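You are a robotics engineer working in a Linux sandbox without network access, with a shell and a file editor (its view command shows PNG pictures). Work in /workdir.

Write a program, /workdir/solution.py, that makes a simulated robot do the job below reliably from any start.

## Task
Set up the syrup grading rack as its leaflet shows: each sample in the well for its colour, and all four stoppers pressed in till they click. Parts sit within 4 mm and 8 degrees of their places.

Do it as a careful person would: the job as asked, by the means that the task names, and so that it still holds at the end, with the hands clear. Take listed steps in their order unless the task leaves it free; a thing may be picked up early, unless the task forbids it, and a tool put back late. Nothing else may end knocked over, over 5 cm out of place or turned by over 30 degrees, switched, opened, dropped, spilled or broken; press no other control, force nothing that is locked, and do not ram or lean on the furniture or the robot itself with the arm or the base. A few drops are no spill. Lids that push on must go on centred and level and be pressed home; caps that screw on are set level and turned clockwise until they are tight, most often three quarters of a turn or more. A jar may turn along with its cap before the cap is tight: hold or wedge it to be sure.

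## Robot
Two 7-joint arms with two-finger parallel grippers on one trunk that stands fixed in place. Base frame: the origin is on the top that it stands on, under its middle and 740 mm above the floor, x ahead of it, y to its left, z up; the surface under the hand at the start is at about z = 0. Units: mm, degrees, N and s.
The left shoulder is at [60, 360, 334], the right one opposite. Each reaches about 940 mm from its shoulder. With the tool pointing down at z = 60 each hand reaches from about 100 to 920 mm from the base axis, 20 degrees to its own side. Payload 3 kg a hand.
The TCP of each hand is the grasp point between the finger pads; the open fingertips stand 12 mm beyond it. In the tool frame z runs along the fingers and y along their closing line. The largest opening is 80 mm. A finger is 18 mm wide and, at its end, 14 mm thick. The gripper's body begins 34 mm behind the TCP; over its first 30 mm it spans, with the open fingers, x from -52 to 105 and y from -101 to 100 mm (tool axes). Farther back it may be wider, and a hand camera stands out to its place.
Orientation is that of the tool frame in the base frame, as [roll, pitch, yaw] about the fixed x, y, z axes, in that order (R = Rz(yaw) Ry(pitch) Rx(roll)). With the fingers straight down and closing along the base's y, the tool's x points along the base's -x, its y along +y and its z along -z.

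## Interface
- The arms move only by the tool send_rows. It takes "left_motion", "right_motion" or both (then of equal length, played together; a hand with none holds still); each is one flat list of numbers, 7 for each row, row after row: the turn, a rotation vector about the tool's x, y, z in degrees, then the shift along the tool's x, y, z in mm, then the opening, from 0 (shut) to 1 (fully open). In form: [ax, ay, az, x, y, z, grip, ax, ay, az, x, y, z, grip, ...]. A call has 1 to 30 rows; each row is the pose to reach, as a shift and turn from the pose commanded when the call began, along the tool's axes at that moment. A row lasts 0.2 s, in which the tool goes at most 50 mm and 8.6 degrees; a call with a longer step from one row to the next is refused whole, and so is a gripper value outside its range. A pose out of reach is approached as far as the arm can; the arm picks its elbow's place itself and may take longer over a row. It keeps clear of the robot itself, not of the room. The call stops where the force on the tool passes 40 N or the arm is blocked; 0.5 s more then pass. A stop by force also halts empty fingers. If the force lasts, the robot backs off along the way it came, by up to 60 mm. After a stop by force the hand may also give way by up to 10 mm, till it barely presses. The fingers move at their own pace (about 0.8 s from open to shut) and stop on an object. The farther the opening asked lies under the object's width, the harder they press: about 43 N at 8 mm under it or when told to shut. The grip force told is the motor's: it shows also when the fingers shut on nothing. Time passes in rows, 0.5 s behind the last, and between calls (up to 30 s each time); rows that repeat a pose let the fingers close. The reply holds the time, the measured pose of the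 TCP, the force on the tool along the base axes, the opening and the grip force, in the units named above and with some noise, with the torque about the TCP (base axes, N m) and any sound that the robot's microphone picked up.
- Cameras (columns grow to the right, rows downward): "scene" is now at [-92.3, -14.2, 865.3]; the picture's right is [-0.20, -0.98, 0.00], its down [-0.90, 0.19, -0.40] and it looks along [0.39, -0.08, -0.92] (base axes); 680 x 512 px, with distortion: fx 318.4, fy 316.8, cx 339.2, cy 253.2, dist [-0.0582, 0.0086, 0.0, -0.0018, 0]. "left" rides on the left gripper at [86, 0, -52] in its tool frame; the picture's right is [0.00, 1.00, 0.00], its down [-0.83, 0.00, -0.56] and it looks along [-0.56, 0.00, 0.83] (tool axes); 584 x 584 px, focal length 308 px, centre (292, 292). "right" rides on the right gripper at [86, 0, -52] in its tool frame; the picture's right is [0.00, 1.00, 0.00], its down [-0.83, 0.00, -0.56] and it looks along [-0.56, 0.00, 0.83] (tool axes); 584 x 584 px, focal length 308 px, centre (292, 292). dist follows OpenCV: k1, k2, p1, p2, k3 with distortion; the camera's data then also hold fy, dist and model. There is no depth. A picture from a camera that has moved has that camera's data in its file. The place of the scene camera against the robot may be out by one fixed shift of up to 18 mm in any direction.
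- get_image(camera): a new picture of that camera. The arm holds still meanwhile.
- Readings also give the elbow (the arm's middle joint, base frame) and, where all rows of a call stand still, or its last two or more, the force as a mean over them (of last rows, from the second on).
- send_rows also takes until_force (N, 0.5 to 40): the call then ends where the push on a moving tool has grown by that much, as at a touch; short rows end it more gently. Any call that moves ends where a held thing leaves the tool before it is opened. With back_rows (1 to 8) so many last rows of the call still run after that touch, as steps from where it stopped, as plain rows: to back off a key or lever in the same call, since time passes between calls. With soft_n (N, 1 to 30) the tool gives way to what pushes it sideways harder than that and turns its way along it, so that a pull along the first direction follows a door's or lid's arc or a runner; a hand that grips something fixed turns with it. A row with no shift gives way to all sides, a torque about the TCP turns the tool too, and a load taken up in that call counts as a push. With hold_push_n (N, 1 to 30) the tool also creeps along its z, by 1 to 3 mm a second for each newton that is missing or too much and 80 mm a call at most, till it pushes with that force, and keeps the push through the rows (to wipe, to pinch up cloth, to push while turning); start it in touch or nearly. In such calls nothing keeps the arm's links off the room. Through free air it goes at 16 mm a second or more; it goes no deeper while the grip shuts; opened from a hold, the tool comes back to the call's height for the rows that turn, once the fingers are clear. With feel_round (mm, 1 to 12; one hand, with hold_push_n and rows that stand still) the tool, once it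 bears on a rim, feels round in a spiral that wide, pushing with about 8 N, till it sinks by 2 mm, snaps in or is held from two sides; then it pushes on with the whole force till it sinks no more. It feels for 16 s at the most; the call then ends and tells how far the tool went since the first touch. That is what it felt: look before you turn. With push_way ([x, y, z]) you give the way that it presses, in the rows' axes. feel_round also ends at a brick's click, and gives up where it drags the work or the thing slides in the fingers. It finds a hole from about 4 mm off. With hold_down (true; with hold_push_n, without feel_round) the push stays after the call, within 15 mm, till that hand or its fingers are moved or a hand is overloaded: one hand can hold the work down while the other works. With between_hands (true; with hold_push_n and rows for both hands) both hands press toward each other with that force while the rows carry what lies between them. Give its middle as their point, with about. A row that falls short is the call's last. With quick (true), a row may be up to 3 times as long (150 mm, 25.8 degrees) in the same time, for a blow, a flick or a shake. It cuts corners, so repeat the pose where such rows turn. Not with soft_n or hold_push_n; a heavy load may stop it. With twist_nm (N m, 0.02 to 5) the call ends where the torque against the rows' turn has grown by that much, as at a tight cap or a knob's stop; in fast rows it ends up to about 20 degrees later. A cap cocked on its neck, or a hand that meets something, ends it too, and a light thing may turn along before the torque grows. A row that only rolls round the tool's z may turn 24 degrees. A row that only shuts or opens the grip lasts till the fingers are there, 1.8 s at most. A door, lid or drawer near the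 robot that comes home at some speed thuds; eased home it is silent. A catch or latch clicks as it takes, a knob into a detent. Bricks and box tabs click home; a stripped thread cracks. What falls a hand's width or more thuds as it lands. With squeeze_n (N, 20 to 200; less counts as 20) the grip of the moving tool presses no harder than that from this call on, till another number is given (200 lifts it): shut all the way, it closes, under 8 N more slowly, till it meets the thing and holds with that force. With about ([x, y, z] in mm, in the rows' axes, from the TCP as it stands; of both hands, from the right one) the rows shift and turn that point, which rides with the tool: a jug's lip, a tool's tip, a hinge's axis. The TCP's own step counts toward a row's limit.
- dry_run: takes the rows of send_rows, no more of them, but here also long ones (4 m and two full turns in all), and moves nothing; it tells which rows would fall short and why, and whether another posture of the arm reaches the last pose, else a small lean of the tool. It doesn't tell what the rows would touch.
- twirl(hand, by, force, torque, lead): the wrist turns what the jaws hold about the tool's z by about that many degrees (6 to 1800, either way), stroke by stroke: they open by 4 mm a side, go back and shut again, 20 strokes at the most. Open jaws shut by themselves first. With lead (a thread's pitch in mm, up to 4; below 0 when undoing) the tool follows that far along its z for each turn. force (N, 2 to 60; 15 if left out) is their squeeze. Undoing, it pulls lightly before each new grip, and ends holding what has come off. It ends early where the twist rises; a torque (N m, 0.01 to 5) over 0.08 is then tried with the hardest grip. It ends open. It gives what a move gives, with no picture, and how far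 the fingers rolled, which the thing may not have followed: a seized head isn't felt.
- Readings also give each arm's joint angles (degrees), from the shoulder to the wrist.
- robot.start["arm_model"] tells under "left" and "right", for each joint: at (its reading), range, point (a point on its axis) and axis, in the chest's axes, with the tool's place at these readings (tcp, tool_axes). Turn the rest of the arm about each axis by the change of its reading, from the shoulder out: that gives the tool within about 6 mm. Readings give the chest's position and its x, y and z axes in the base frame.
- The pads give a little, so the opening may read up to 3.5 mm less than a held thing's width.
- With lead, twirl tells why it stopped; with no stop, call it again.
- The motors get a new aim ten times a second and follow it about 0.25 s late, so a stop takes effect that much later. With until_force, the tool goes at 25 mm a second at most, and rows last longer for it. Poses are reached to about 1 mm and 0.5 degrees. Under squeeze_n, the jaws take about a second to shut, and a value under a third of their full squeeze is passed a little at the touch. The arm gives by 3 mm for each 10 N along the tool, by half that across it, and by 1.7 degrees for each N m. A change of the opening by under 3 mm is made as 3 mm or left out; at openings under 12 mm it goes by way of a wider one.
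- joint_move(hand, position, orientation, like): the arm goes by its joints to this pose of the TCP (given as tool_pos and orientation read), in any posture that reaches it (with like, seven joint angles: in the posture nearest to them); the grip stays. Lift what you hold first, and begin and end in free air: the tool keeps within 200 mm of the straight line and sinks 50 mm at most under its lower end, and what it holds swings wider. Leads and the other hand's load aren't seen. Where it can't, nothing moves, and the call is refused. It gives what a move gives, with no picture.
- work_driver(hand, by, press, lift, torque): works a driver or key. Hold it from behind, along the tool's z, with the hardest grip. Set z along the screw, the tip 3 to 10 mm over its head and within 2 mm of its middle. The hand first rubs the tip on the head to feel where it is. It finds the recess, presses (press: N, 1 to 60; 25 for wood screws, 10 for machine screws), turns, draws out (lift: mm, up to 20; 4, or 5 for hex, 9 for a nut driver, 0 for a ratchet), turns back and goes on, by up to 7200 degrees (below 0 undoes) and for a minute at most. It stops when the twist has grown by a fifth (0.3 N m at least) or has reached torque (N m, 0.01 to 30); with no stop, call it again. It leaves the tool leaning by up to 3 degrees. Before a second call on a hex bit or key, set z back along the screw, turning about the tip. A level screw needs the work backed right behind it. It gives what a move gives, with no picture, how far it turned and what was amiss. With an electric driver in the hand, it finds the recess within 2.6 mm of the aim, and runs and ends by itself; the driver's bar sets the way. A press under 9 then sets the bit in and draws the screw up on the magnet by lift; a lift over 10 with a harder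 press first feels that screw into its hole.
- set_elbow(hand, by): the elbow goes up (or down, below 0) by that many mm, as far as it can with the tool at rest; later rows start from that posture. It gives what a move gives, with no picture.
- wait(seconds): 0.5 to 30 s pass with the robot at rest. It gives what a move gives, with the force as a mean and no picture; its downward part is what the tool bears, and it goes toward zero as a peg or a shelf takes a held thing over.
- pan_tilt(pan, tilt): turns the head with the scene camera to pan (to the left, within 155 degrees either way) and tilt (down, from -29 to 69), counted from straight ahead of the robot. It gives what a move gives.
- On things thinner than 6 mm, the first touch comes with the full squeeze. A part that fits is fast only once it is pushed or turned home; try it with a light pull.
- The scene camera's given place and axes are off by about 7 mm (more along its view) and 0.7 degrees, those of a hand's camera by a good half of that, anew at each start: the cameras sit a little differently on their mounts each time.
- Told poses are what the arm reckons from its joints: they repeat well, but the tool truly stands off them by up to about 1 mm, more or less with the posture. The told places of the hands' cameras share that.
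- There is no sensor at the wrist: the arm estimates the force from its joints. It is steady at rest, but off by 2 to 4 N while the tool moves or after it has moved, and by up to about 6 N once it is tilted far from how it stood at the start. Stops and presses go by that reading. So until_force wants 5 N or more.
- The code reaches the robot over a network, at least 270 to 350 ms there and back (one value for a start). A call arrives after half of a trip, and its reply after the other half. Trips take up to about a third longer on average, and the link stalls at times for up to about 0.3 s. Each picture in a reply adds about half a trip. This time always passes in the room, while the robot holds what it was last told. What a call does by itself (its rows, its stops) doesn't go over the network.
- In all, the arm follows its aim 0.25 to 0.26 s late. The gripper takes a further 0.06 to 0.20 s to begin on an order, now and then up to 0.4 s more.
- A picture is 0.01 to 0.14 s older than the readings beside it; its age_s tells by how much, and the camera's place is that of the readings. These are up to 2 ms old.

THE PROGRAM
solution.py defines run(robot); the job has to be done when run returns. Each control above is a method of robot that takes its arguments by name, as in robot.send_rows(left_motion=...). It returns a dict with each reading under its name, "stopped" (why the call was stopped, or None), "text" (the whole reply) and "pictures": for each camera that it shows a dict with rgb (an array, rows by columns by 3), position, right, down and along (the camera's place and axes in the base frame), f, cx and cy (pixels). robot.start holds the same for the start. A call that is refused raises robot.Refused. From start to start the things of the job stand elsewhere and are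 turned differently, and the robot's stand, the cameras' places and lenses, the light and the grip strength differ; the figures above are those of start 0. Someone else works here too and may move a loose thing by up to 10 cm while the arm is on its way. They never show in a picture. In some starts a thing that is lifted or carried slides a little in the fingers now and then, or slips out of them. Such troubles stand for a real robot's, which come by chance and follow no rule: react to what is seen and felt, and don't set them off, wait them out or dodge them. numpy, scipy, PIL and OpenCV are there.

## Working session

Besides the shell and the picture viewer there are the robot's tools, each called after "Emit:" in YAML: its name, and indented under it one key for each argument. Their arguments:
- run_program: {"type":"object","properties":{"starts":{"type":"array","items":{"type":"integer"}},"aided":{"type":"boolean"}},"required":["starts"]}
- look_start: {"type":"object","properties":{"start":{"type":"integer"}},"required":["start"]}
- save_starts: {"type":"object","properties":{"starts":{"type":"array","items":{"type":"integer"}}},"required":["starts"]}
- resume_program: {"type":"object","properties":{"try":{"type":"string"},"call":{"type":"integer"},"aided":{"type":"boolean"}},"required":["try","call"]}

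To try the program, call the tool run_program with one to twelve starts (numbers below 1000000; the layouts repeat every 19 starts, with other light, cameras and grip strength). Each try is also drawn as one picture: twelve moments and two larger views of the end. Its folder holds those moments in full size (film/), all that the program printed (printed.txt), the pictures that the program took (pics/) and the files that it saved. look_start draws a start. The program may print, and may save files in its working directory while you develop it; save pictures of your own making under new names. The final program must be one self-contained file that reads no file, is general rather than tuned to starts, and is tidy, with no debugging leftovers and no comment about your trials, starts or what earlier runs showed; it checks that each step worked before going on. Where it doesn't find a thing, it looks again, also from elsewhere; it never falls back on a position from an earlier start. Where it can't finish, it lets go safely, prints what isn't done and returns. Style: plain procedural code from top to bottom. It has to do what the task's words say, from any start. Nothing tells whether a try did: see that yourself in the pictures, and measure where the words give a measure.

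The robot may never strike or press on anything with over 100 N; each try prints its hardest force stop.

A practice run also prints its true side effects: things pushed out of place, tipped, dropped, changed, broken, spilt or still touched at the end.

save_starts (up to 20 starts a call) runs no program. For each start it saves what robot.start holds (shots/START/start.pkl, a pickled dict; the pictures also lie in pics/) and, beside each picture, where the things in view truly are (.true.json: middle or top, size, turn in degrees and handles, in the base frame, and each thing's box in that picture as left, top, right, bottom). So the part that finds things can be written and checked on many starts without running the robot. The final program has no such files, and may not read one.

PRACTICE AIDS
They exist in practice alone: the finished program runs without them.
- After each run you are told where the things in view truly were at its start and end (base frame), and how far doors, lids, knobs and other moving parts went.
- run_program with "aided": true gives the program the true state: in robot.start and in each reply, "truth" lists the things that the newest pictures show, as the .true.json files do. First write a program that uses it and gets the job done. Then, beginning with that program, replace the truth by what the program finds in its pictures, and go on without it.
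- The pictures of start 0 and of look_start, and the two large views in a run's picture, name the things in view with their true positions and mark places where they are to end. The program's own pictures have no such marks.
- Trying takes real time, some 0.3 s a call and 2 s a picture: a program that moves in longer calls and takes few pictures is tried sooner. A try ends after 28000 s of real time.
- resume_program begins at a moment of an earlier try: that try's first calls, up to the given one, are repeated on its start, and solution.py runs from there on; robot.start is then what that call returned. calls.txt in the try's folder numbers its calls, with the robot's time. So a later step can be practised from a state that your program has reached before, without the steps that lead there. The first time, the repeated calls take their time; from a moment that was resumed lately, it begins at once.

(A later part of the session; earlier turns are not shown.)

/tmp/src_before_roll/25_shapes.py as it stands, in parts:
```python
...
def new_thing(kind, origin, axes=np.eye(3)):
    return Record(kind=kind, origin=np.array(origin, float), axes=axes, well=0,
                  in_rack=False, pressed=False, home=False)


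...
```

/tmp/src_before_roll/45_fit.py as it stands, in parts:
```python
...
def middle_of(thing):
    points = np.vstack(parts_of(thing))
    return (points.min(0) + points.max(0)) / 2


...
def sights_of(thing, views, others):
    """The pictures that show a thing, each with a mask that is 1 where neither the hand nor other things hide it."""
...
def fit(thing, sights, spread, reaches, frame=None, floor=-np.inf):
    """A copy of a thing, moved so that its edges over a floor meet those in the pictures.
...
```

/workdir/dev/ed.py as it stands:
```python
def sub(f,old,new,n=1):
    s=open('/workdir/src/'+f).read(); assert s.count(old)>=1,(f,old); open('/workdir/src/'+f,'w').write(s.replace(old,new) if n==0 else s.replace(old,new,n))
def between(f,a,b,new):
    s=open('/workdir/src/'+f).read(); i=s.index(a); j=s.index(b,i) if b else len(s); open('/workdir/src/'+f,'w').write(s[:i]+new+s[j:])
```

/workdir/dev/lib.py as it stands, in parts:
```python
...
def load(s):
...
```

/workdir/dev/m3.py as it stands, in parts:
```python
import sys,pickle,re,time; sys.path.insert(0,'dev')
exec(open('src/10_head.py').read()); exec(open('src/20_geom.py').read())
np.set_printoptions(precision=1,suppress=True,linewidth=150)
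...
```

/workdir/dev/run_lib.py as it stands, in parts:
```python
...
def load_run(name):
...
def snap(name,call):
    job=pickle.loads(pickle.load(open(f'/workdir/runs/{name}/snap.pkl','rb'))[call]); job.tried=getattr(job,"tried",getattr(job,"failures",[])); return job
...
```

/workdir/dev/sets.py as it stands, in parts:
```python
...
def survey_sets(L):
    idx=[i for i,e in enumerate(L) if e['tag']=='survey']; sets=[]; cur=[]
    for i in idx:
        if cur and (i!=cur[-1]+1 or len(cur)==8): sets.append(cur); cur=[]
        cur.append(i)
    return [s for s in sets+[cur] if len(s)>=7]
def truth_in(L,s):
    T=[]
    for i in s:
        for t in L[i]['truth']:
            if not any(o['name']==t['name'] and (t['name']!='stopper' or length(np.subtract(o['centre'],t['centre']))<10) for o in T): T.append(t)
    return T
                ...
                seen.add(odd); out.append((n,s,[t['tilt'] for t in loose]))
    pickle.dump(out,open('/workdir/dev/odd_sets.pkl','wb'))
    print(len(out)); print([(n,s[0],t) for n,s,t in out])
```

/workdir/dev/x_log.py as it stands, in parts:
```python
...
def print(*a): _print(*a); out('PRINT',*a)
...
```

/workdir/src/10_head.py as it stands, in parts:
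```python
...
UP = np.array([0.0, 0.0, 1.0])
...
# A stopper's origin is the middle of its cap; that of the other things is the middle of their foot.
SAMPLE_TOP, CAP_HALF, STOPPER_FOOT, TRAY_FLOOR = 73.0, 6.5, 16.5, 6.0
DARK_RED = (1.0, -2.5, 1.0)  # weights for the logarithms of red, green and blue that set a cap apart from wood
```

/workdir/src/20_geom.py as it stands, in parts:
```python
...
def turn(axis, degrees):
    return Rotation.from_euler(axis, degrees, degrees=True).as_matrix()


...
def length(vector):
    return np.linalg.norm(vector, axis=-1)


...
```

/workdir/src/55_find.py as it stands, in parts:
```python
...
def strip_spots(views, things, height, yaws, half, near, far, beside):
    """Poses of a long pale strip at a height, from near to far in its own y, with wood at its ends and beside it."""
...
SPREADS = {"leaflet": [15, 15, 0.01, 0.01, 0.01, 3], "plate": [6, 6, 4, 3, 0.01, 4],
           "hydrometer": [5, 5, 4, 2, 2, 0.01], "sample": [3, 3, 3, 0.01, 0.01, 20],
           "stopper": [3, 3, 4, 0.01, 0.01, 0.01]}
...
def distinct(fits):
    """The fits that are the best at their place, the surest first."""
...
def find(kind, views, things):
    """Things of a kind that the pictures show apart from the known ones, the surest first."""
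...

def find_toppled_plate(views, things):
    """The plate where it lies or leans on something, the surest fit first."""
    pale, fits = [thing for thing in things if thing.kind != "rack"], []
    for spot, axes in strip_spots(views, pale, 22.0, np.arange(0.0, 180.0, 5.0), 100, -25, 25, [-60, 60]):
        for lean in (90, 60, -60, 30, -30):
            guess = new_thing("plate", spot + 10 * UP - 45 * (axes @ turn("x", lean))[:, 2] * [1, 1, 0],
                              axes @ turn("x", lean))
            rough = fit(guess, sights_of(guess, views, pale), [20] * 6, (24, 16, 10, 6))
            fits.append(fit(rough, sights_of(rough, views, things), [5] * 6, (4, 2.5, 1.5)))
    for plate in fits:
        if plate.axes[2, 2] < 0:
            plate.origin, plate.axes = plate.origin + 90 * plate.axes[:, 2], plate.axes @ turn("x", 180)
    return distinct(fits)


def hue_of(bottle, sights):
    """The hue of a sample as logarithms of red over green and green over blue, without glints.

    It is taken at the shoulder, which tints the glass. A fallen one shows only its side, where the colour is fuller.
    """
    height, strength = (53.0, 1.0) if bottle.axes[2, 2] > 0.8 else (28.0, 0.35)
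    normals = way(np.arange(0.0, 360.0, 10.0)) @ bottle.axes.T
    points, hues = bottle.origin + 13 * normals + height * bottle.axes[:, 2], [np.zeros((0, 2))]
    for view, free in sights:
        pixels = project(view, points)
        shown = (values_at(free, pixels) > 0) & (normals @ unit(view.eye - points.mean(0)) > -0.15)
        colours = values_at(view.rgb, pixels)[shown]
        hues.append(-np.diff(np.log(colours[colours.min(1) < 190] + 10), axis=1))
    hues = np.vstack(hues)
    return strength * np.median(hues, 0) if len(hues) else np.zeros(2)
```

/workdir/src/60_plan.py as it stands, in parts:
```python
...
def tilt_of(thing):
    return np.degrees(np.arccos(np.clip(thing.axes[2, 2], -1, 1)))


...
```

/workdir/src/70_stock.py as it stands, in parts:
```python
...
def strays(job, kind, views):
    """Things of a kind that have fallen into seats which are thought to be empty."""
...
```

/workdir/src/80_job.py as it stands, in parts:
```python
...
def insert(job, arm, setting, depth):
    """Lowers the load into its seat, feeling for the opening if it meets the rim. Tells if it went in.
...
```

View /tmp/v.png

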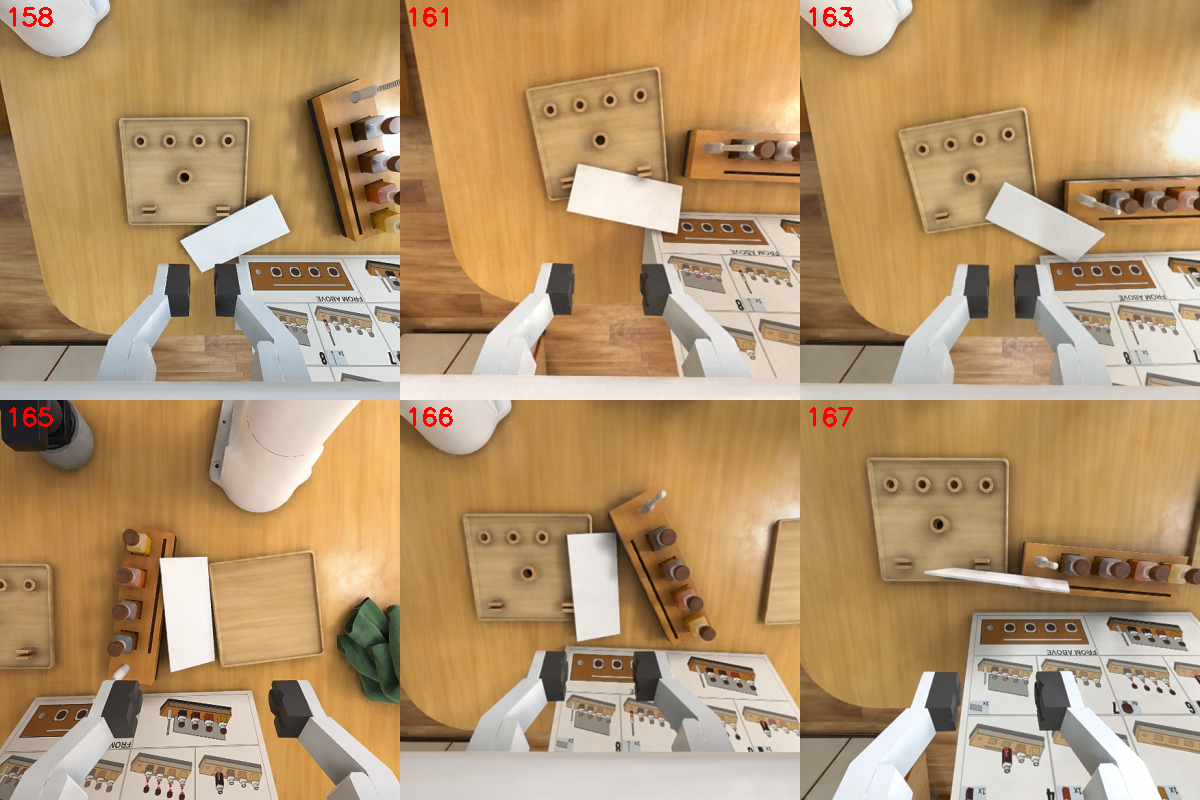

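```bash
cd /workdir; cp -r src /tmp/src_before_scoop; python3 - <<'EOF'
import sys; sys.path.insert(0,'/workdir/dev')
from ed import *
between('55_find.py','def find_toppled_plate','def hue_of','''def fit_plate(near, sights, spread=5.0, reaches=(4, 2.5, 1.5, 1.2)):
    """The plate about at a pose, however it is tilted, with its lower long edge as its foot."""
    plate = fit(near, sights, [spread] * 6, reaches)
    if plate.axes[2, 2] < 0:
        plate.origin, plate.axes = plate.origin + PLATE_TOP * plate.axes[:, 2], plate.axes @ turn("x", 180)
    return plate


def find_tilted_plate(views, things):
    """The plate where it lies, leans or stands askew, the surest fit first."""
    pale, guesses = [thing for thing in things if thing.kind != "rack"], []
    for spot, axes in strip_spots(views, pale, 22.0, np.arange(0.0, 180.0, 5.0), 100, -25, 25, [-60, 60]):
        guesses += [(spot + 25 * UP, axes @ turn("x", tilt)) for tilt in (90, 60, -60, 30, -30)]
    for spot, axes in strip_spots(views, pale, 115.0, np.arange(0.0, 180.0, 5.0), 100, -4, 4, [-16, 16])[:2]:
        guesses += [(spot + 72 * UP, axes @ turn("y", tilt)) for tilt in (0, 14, -14)]
    guesses = [new_thing("plate", middle - PLATE_TOP / 2 * axes[:, 2], axes) for middle, axes in guesses]
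    rough = [fit_plate(guess, sights_of(guess, views, pale), 20.0, (24, 16, 10, 6)) for guess in guesses]
    return distinct(fit_plate(plate, sights_of(plate, views, things)) for plate in rough)


''')
sub('10_head.py','SAMPLE_TOP, CAP_HALF, STOPPER_FOOT, TRAY_FLOOR = 73.0, 6.5, 16.5, 6.0','SAMPLE_TOP, PLATE_TOP, CAP_HALF, STOPPER_FOOT, TRAY_FLOOR = 73.0, 90.0, 6.5, 16.5, 6.0')
sub('70_stock.py','find_toppled_plate','find_tilted_plate')
EOF
dev/build.sh; cat dev/sets.py | head -30; cat dev/lib.py | head -20; cat > dev/t_flat.py <<'EOF'
from sets import *
for n in sys.argv[1:]:
    job,L=load_run(n); s=survey_sets(L)[-1]; views=[L[i]['view'] for i in s]
    S=pickle.load(open(f'/workdir/runs/{n}/snap.pkl','rb')); j=pickle.loads(S[max(S)]); things=[t for t in j.things if t.kind!='plate']; j.things=things
    t0=time.time(); F=find_tilted_plate(views,things); t1=time.time()-t0
    tr=[t for t in truth_in(L,s) if 'plate' in t['name']][0]; c=np.array(tr['centre'])
    d=lambda f: f"{f.score:.2f} {(middle_of(f)-c).round(1)} t{tilt_of(f):.0f}"
    print(n,f'{t1:.0f}s true tilt',tr['tilt'],'tilted:',[d(f) for f in F[:2]],'upright:',[d(f) for f in find('plate',views,things)[:1]],'stray',[d(f) for f in strays(j,'plate',views)])
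EOF
cd dev; export OMP_NUM_THREADS=1; (python3 t_flat.py 033_start{158,161,162,163,164,165} 030_start139 > /tmp/a.txt &  python3 t_flat.py 033_start{166,167,169,170} 028_start121 030_start133 030_start134 > /tmp/b.txt; wait); cat /tmp/a.txt /tmp/b.txt
```

```text
"""collects survey sets (8 views) that show a loose stopper that is not upright, plus some ordinary ones"""
from run_lib import *
def survey_sets(L):
    idx=[i for i,e in enumerate(L) if e['tag']=='survey']; sets=[]; cur=[]
    for i in idx:
        if cur and (i!=cur[-1]+1 or len(cur)==8): sets.append(cur); cur=[]
        cur.append(i)
    return [s for s in sets+[cur] if len(s)>=7]
def truth_in(L,s):
    T=[]
    for i in s:
        for t in L[i]['truth']:
            if not any(o['name']==t['name'] and (t['name']!='stopper' or length(np.subtract(o['centre'],t['centre']))<10) for o in T): T.append(t)
    return T
if __name__=='__main__':
    out=[]; 
    for d in sorted(glob.glob('/workdir/runs/*/mounts.pkl')):
        n=d.split('/')[-2]
        if int(n[:3])<16 or not os.path.exists(f'/workdir/runs/{n}/log.pkl'): continue
        try: st,L=pickle.load(open(f'/workdir/runs/{n}/log.pkl','rb'))
        except Exception as e: print(n,e); continue
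        seen=set()
        for k,s in enumerate(survey_sets(L)):
            T=truth_in(L,s); loose=[t for t in T if t['name']=='stopper' and t['centre'][2]<50]
            odd=tuple(sorted(tuple(np.round(np.array(t['centre'])/8)) for t in loose if t['tilt']>15))
            if odd and odd not in seen:
                seen.add(odd); out.append((n,s,[t['tilt'] for t in loose]))
    pickle.dump(out,open('/workdir/dev/odd_sets.pkl','wb'))
    print(len(out)); print([(n,s[0],t) for n,s,t in out])
import sys,glob,pickle,json,time,os
sys.path.insert(0,'/workdir/dev')
from sheet import *
for f in sorted(glob.glob('/workdir/src/*.py'))+['/workdir/dev/truthlib.py']: exec(compile(open(f).read(),f,'exec'))
np.set_printoptions(precision=1,suppress=True,linewidth=170)
def start_truth(s):
    d={}
    for c in ['scene','left','right']:
        for t in json.load(open(f'/workdir/shots/{s}/pics/000_{c}.true.json'))['things']: d[(t['name'],tuple(t['centre']))]=t
    return list(d.values())
def offline_job(s):
    st=pickle.load(open(f'/workdir/shots/{s}/start.pkl','rb'))
    job=Record(now=st,arms=[new_arm(st,h) for h in HANDS],tried=[])
    true_things(job,start_truth(s)); return job
LOGS={0:'011_start0',1:'010_start1',7:'010_start7',19:'014_start19',31:'014_start31',35:'014_start35',20:'014_start20',26:'014_start26',24:'014_start24',5:'007_start5',13:'007_start13',16:'007_start16'}
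for d in sorted(glob.glob('/workdir/runs/*/log.pkl')):
    n=d.split('/')[-2]
    if int(n[:3])>14: LOGS[int(n.split('start')[1])]=n
def load(s):
    st,L=pickle.load(open(f'/workdir/runs/{LOGS[s]}/log.pkl','rb'))
033_start158 2s true tilt 85 tilted: ['0.83 [ 0.  -0.1  1.6] t83', '0.36 [ 4.1 20.8 30.7] t42'] upright: ['0.17 [-423.7 -306.3   31.5] t1'] stray []
033_start161 2s true tilt 63 tilted: ['0.86 [0.7 0.9 0.2] t64', '0.27 [-339.7 -327.1   49. ] t9'] upright: ['0.16 [-426.4 -152.7    9.6] t0'] stray []
033_start162 1s true tilt 2 tilted: ['0.85 [ 1.1 -0.7 -0.1] t2', '0.33 [ 19.3 710.9  -3.5] t56'] upright: ['0.85 [ 1.1 -0.7 -0.2] t2'] stray []
033_start163 2s true tilt 69 tilted: ['0.78 [ 0.7  1.2 -0.1] t69', '0.34 [-366.  -319.5   68.8] t13'] upright: ['0.14 [-389.4 -318.6   11.5] t0'] stray []
033_start164 1s true tilt 5 tilted: ['0.79 [-0.8  1.   1.8] t5', '0.12 [-294.2  107.5  -11.3] t39'] upright: ['0.79 [-0.9  0.8  1.4] t5'] stray []
033_start165 2s true tilt 65 tilted: ['0.88 [ 0.1 -0.2 -0.5] t65', '0.36 [-263.9  135.3   79.7] t9'] upright: ['0.18 [-288.   130.7   19.9] t2'] stray []
033_start166 2s true tilt 73 tilted: ['0.85 [-0.1  0.3  1.3] t72', '0.61 [-207.2 -398.1   62.5] t21'] upright: ['0.17 [-328.7 -231.9   29.4] t0'] stray []
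033_start167 1s true tilt 16 tilted: ['0.86 [ 0.8  0.2 -0.4] t16', '0.15 [-339.7  611.4  -80.6] t40'] upright: ['0.39 [ 4.   7.3 -7.9] t0'] stray ['0.42 [ 23.7 174.9  -4.9] t8']
033_start169 1s true tilt 5 tilted: ['0.78 [0.7 0.6 0.8] t5', '0.20 [-333.4 -216.4  -54.4] t75'] upright: ['0.69 [0.3 0.5 2.1] t5'] stray []
033_start170 1s true tilt 5 tilted: ['0.85 [-0.3 -0.1  3.2] t5', '0.15 [-306.2   97.1  -17. ] t38'] upright: ['0.85 [-0.2 -0.1  3. ] t5'] stray ['0.44 [ 22.7 278.5  25. ] t6']
028_start121 2s true tilt 90 tilted: ['0.84 [-0.5  0.6  0.3] t90', '0.48 [ -1.3 -14.8  34.5] t39'] upright: ['0.26 [ 19.  -56.2  32.3] t5'] stray []/workdir/dev/t_flat.py:4: DeprecationWarning: Pickle, copy, and deepcopy support will be removed from itertools in Python 3.14.
  S=pickle.load(open(f'/workdir/runs/{n}/snap.pkl','rb')); j=pickle.loads(S[max(S)]); things=[t for t in j.things if t.kind!='plate']; j.things=things
/workdir/dev/t_flat.py:4: DeprecationWarning: Pickle, copy, and deepcopy support will be removed from itertools in Python 3.14.
  S=pickle.load(open(f'/workdir/runs/{n}/snap.pkl','rb')); j=pickle.loads(S[max(S)]); things=[t for t in j.things if t.kind!='plate']; j.things=things
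Traceback (most recent call last):
  File "/workdir/dev/t_flat.py", line 6, in <module>
    tr=[t for t in truth_in(L,s) if 'plate' in t['name']][0]; c=np.array(tr['centre'])
       ~~~~~~~~~~~~~~~~~~~~~~~~~~~~~~~~~~~~~~~~~~~~~~~~~~^^^
IndexError: list index out of range
Traceback (most recent call last):
  File "/workdir/dev/t_flat.py", line 6, in <module>
    tr=[t for t in truth_in(L,s) if 'plate' in t['name']][0]; c=np.array(tr['centre'])
       ~~~~~~~~~~~~~~~~~~~~~~~~~~~~~~~~~~~~~~~~~~~~~~~~~~^^^
IndexError: list index out of range
```

```bash
cd /workdir; python3 - <<'EOF'
import sys; sys.path.insert(0,'/workdir/dev')
from ed import *
between('55_find.py','def find_tilted_plate','def hue_of','''def find_plate(views, things):
    """The plate where it stands, leans or lies, the surest fit first."""
    pale, yaws = [thing for thing in things if thing.kind != "rack"], np.arange(0.0, 180.0, 4.0)
    guesses = [(spot + 25 * UP, axes @ turn("x", tilt)) for tilt in (90, 60, -60, 30, -30)
               for spot, axes in strip_spots(views, pale, 22.0, yaws, 100, -25, 25, [-60, 60])] if False else []
    for spot, axes in strip_spots(views, pale, 22.0, yaws, 100, -25, 25, [-60, 60]):
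        guesses += [(spot + 25 * UP, axes @ turn("x", tilt)) for tilt in (90, 60, -60, 30, -30)]
    for top in (92.0, 115.0):
        for spot, axes in strip_spots(views, things, top, yaws, 100, -3, 3, [-13, 13])[:3]:
            guesses += [(spot + (top - 44) * UP, axes @ turn("y", tilt)) for tilt in (0, 14, -14)]
    guesses = [new_thing("plate", middle - PLATE_TOP / 2 * axes[:, 2], axes) for middle, axes in guesses]
    rough = [fit_plate(guess, sights_of(guess, views, pale), 20.0, (24, 16, 10, 6)) for guess in guesses]
    return distinct(fit_plate(plate, sights_of(plate, views, things)) for plate in rough)


''')
sub('55_find.py','''    guesses = [(spot + 25 * UP, axes @ turn("x", tilt)) for tilt in (90, 60, -60, 30, -30)
               for spot, axes in strip_spots(views, pale, 22.0, yaws, 100, -25, 25, [-60, 60])] if False else []
''','')
sub('55_find.py','''    pale, yaws = [thing for thing in things if thing.kind != "rack"], np.arange(0.0, 180.0, 4.0)
''','''    pale, yaws, guesses = [thing for thing in things if thing.kind != "rack"], np.arange(0.0, 180.0, 4.0), []
''')
EOF
cat > dev/t_plate.py <<'EOF'
from sets import *
import warnings; warnings.simplefilter('ignore')
names=sorted(d.split('/')[-2] for d in glob.glob('/workdir/runs/*/snap.pkl') if d.split('/')[-2][:3] in ('022','024','025','026','028','033','030'))
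for n in names[int(sys.argv[1])::2]:
    try:
        job,L=load_run(n); s=survey_sets(L)[0]; views=[L[i]['view'] for i in s]
        S=pickle.load(open(f'/workdir/runs/{n}/snap.pkl','rb')); j=pickle.loads(S[min(S)])
    except Exception as e: continue
    things=[t for t in j.things if t.kind in('rack','leaflet')]; old=[t for t in j.things if t.kind=='plate'][0]
    F=find_plate(views,things); f=F[0]
    res=f"{n} s{f.score:.2f} (old {old.score:.2f}) 2nd {F[1].score:.2f} d{(f.origin-old.origin).round(1)} inplane {np.degrees(f.axes[2,0]):.2f}"
    # close views
    cl=[i for i,e in enumerate(L) if e['tag']==('close_looks',)]; 
    last=[L[i]['view'] for i in cl[-2:]]
    j2=pickle.loads(S[max(S)]); p=[t for t in j2.things if t.kind=='plate']
    if p and tilt_of(p[0])<4 and length(last[-1].place-p[0].origin)<200:
        p=p[0]; si=sights_of(p,last,j2.things); a=fit(p,si,SPREADS['plate'],(4,2.5,1.5,1.2)); b=fit_plate(p,si)
        res+=f" | close s{a.score:.2f}/{b.score:.2f} d{(b.origin-a.origin).round(1)} inplane {np.degrees(b.axes[2,0]):.2f} z {a.origin[2]:.1f}"
    print(res,flush=True)
EOF
cd dev; export OMP_NUM_THREADS=1; (python3 t_plate.py 0 > /tmp/a.txt 2>&1 &  python3 t_plate.py 1 > /tmp/b.txt 2>&1; wait); cat /tmp/a.txt /tmp/b.txt | cut -c5-
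```

```text
start22 s0.85 (old 0.84) 2nd 0.12 d[-0.   0.1  0. ] inplane 0.14 | close s0.87/0.88 d[-0.  -0.2  0.1] inplane -0.23 z 5.4
start45 s0.86 (old 0.86) 2nd 0.38 d[-0.   0.1  0.2] inplane 0.07
start52 s0.85 (old 0.85) 2nd 0.46 d[-0.   0.1 -0.1] inplane 0.13 | close s0.86/0.86 d[ 0.   0.2 -0.1] inplane 0.22 z 6.1
start61 s0.85 (old 0.85) 2nd 0.15 d[ 0.   0.3 -0.1] inplane 0.29
start77 s0.65 (old 0.64) 2nd 0.34 d[ 0.1  0.1 -0.5] inplane 0.39 | close s0.78/0.81 d[-0.   0.6  0.3] inplane 0.51 z 4.9
start85 s0.85 (old 0.85) 2nd 0.15 d[-0.1  0.1  0.1] inplane 0.07 | close s0.83/0.83 d[ 0.  -0.1  0. ] inplane -0.04 z 7.3
start88 s0.87 (old 0.86) 2nd 0.43 d[-0.1  0.2  0.2] inplane 0.26
start107 s0.83 (old 0.83) 2nd 0.12 d[ 0.1 -0.5 -0.3] inplane -0.26 | close s0.80/0.81 d[0.  0.2 0.2] inplane 0.34 z 4.8
start87 s0.83 (old 0.83) 2nd 0.27 d[ 0.   0.2 -0.2] inplane 0.26
start94 s0.68 (old 0.67) 2nd 0.30 d[ 0.  -0.6 -0.3] inplane -0.41 | close s0.84/0.84 d[ 0. -0. -0.] inplane -0.05 z 5.4
start116 s0.81 (old 0.82) 2nd 0.22 d[-0.   0.2 -0.1] inplane 0.22 | close s0.87/0.87 d[ 0. -0.  0.] inplane 0.06 z 5.7
start118 s0.89 (old 0.89) 2nd 0.12 d[-0.  -0.1  0.1] inplane -0.15 | close s0.77/0.78 d[-0.  -0.2  0. ] inplane -0.17 z 6.0
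start121 s0.84 (old 0.84) 2nd 0.34 d[-0.   0.1  0.1] inplane 0.04
start127 s0.75 (old 0.75) 2nd 0.22 d[ 0.   0.3 -0. ] inplane 0.25 | close s0.81/0.81 d[0.  0.1 0.1] inplane 0.19 z 6.1
start130 s0.87 (old 0.87) 2nd 0.16 d[-0.  -0.1  0.1] inplane -0.07
start134 s0.72 (old 0.72) 2nd 0.20 d[-0.  -0.  -0.1] inplane 0.00 | close s0.85/0.86 d[0.  0.4 0.1] inplane 0.33 z 5.5
start136 s0.73 (old 0.73) 2nd 0.15 d[-0.1  0.3  0.2] inplane 0.34 | close s0.87/0.87 d[-0.   0.1 -0. ] inplane 0.04 z 7.0
start138 s0.87 (old 0.87) 2nd 0.60 d[-0.  0. -0.] inplane 0.04 | close s0.89/0.89 d[-0. -0. -0.] inplane -0.05 z 6.2
start140 s0.81 (old 0.81) 2nd 0.30 d[-0.  -0.1  0.1] inplane -0.13 | close s0.84/0.84 d[0.  0.2 0.1] inplane 0.15 z 5.9
start149 s0.87 (old 0.87) 2nd 0.14 d[-0.  -0.   0.1] inplane -0.13 | close s0.87/0.87 d[-0.   0.2  0. ] inplane 0.12 z 5.6
start161 s0.84 (old 0.83) 2nd 0.18 d[-0.1  0.1  0. ] inplane 0.24
start163 s0.81 (old 0.81) 2nd 0.21 d[-0. -0.  0.] inplane 0.03
start165 s0.81 (old 0.81) 2nd 0.32 d[ 0.   0.2 -0.2] inplane 0.19
start167 s0.89 (old 0.88) 2nd 0.20 d[-0.   0.2  0. ] inplane 0.23
start170 s0.86 (old 0.86) 2nd 0.40 d[-0.  -0.1  0. ] inplane -0.09
start38 s0.84 (old 0.84) 2nd 0.17 d[-0.1  0.   0.1] inplane 0.03 | close s0.83/0.84 d[0.  0.3 0. ] inplane 0.28 z 5.4
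start51 s0.69 (old 0.68) 2nd 0.30 d[-0.   0.2  0. ] inplane 0.14 | close s0.80/0.80 d[0.  0.1 0.1] inplane 0.13 z 7.3
start54 s0.81 (old 0.81) 2nd 0.14 d[-0.1  0.  -0. ] inplane -0.01
start65 s0.81 (old 0.80) 2nd 0.26 d[0.1 0.3 0.2] inplane 0.25
start82 s0.87 (old 0.86) 2nd 0.17 d[-0.   0.   0.1] inplane 0.11 | close s0.84/0.85 d[0.  0.3 0.1] inplane 0.23 z 5.0
start86 s0.82 (old 0.82) 2nd 0.27 d[-0.  -0.5 -0.2] inplane -0.33 | close s0.86/0.87 d[0.  0.2 0. ] inplane 0.20 z 6.1
start91 s0.80 (old 0.80) 2nd 0.17 d[ 0.   0.1 -0.1] inplane 0.18 | close s0.84/0.84 d[-0. -0.  0.] inplane -0.01 z 4.8
start45 s0.87 (old 0.87) 2nd 0.38 d[-0. -0.  0.] inplane -0.05 | close s0.81/0.81 d[ 0.  0. -0.] inplane -0.01 z 6.2
start93 s0.83 (old 0.83) 2nd 0.20 d[-0.1  0.   0.1] inplane 0.05 | close s0.86/0.86 d[ 0. -0.  0.] inplane -0.02 z 6.2
start114 s0.85 (old 0.85) 2nd 0.15 d[-0.  -0.1  0.1] inplane -0.14
start117 s0.85 (old 0.85) 2nd 0.16 d[-0.   0.1 -0. ] inplane 0.15
start119 s0.82 (old 0.82) 2nd 0.17 d[-0.   0.   0.1] inplane 0.02
start122 s0.88 (old 0.88) 2nd 0.15 d[-0.  -0.1  0.1] inplane -0.03 | close s0.89/0.89 d[ 0. -0.  0.] inplane -0.01 z 5.1
start128 s0.80 (old 0.80) 2nd 0.17 d[-0.   0.3  0.1] inplane 0.31 | close s0.84/0.84 d[ 0.  0. -0.] inplane 0.04 z 7.6
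start133 s0.85 (old 0.85) 2nd 0.18 d[-0.   0.1  0.1] inplane 0.09 | close s0.87/0.88 d[-0.   0.2  0. ] inplane 0.20 z 5.6
start135 s0.79 (old 0.79) 2nd 0.32 d[ 0.  -0.2 -0.1] inplane -0.13 | close s0.85/0.87 d[0.  0.4 0.2] inplane 0.39 z 4.3
start137 s0.86 (old 0.85) 2nd 0.20 d[-0.   0.   0.1] inplane 0.03 | close s0.89/0.89 d[-0. -0. -0.] inplane -0.06 z 5.3
start139 s0.72 (old 0.72) 2nd 0.20 d[-0.1 -0.   0.2] inplane 0.03
start141 s0.88 (old 0.88) 2nd 0.15 d[-0.  -0.   0.2] inplane -0.00
start158 s0.76 (old 0.76) 2nd 0.21 d[-0.1 -0.1  0.2] inplane -0.08
start162 s0.84 (old 0.84) 2nd 0.34 d[-0.   0.2 -0. ] inplane 0.25 | close s0.49/0.47 d[-0.1  4.6 -1.8] inplane -1.12 z 11.1
start164 s0.84 (old 0.83) 2nd 0.16 d[-0.   0.2  0.1] inplane 0.22
start166 s0.80 (old 0.80) 2nd 0.14 d[-0.   0.2  0. ] inplane 0.27
start169 s0.76 (old 0.75) 2nd 0.19 d[ 0.   0.2 -0.1] inplane 0.38
```

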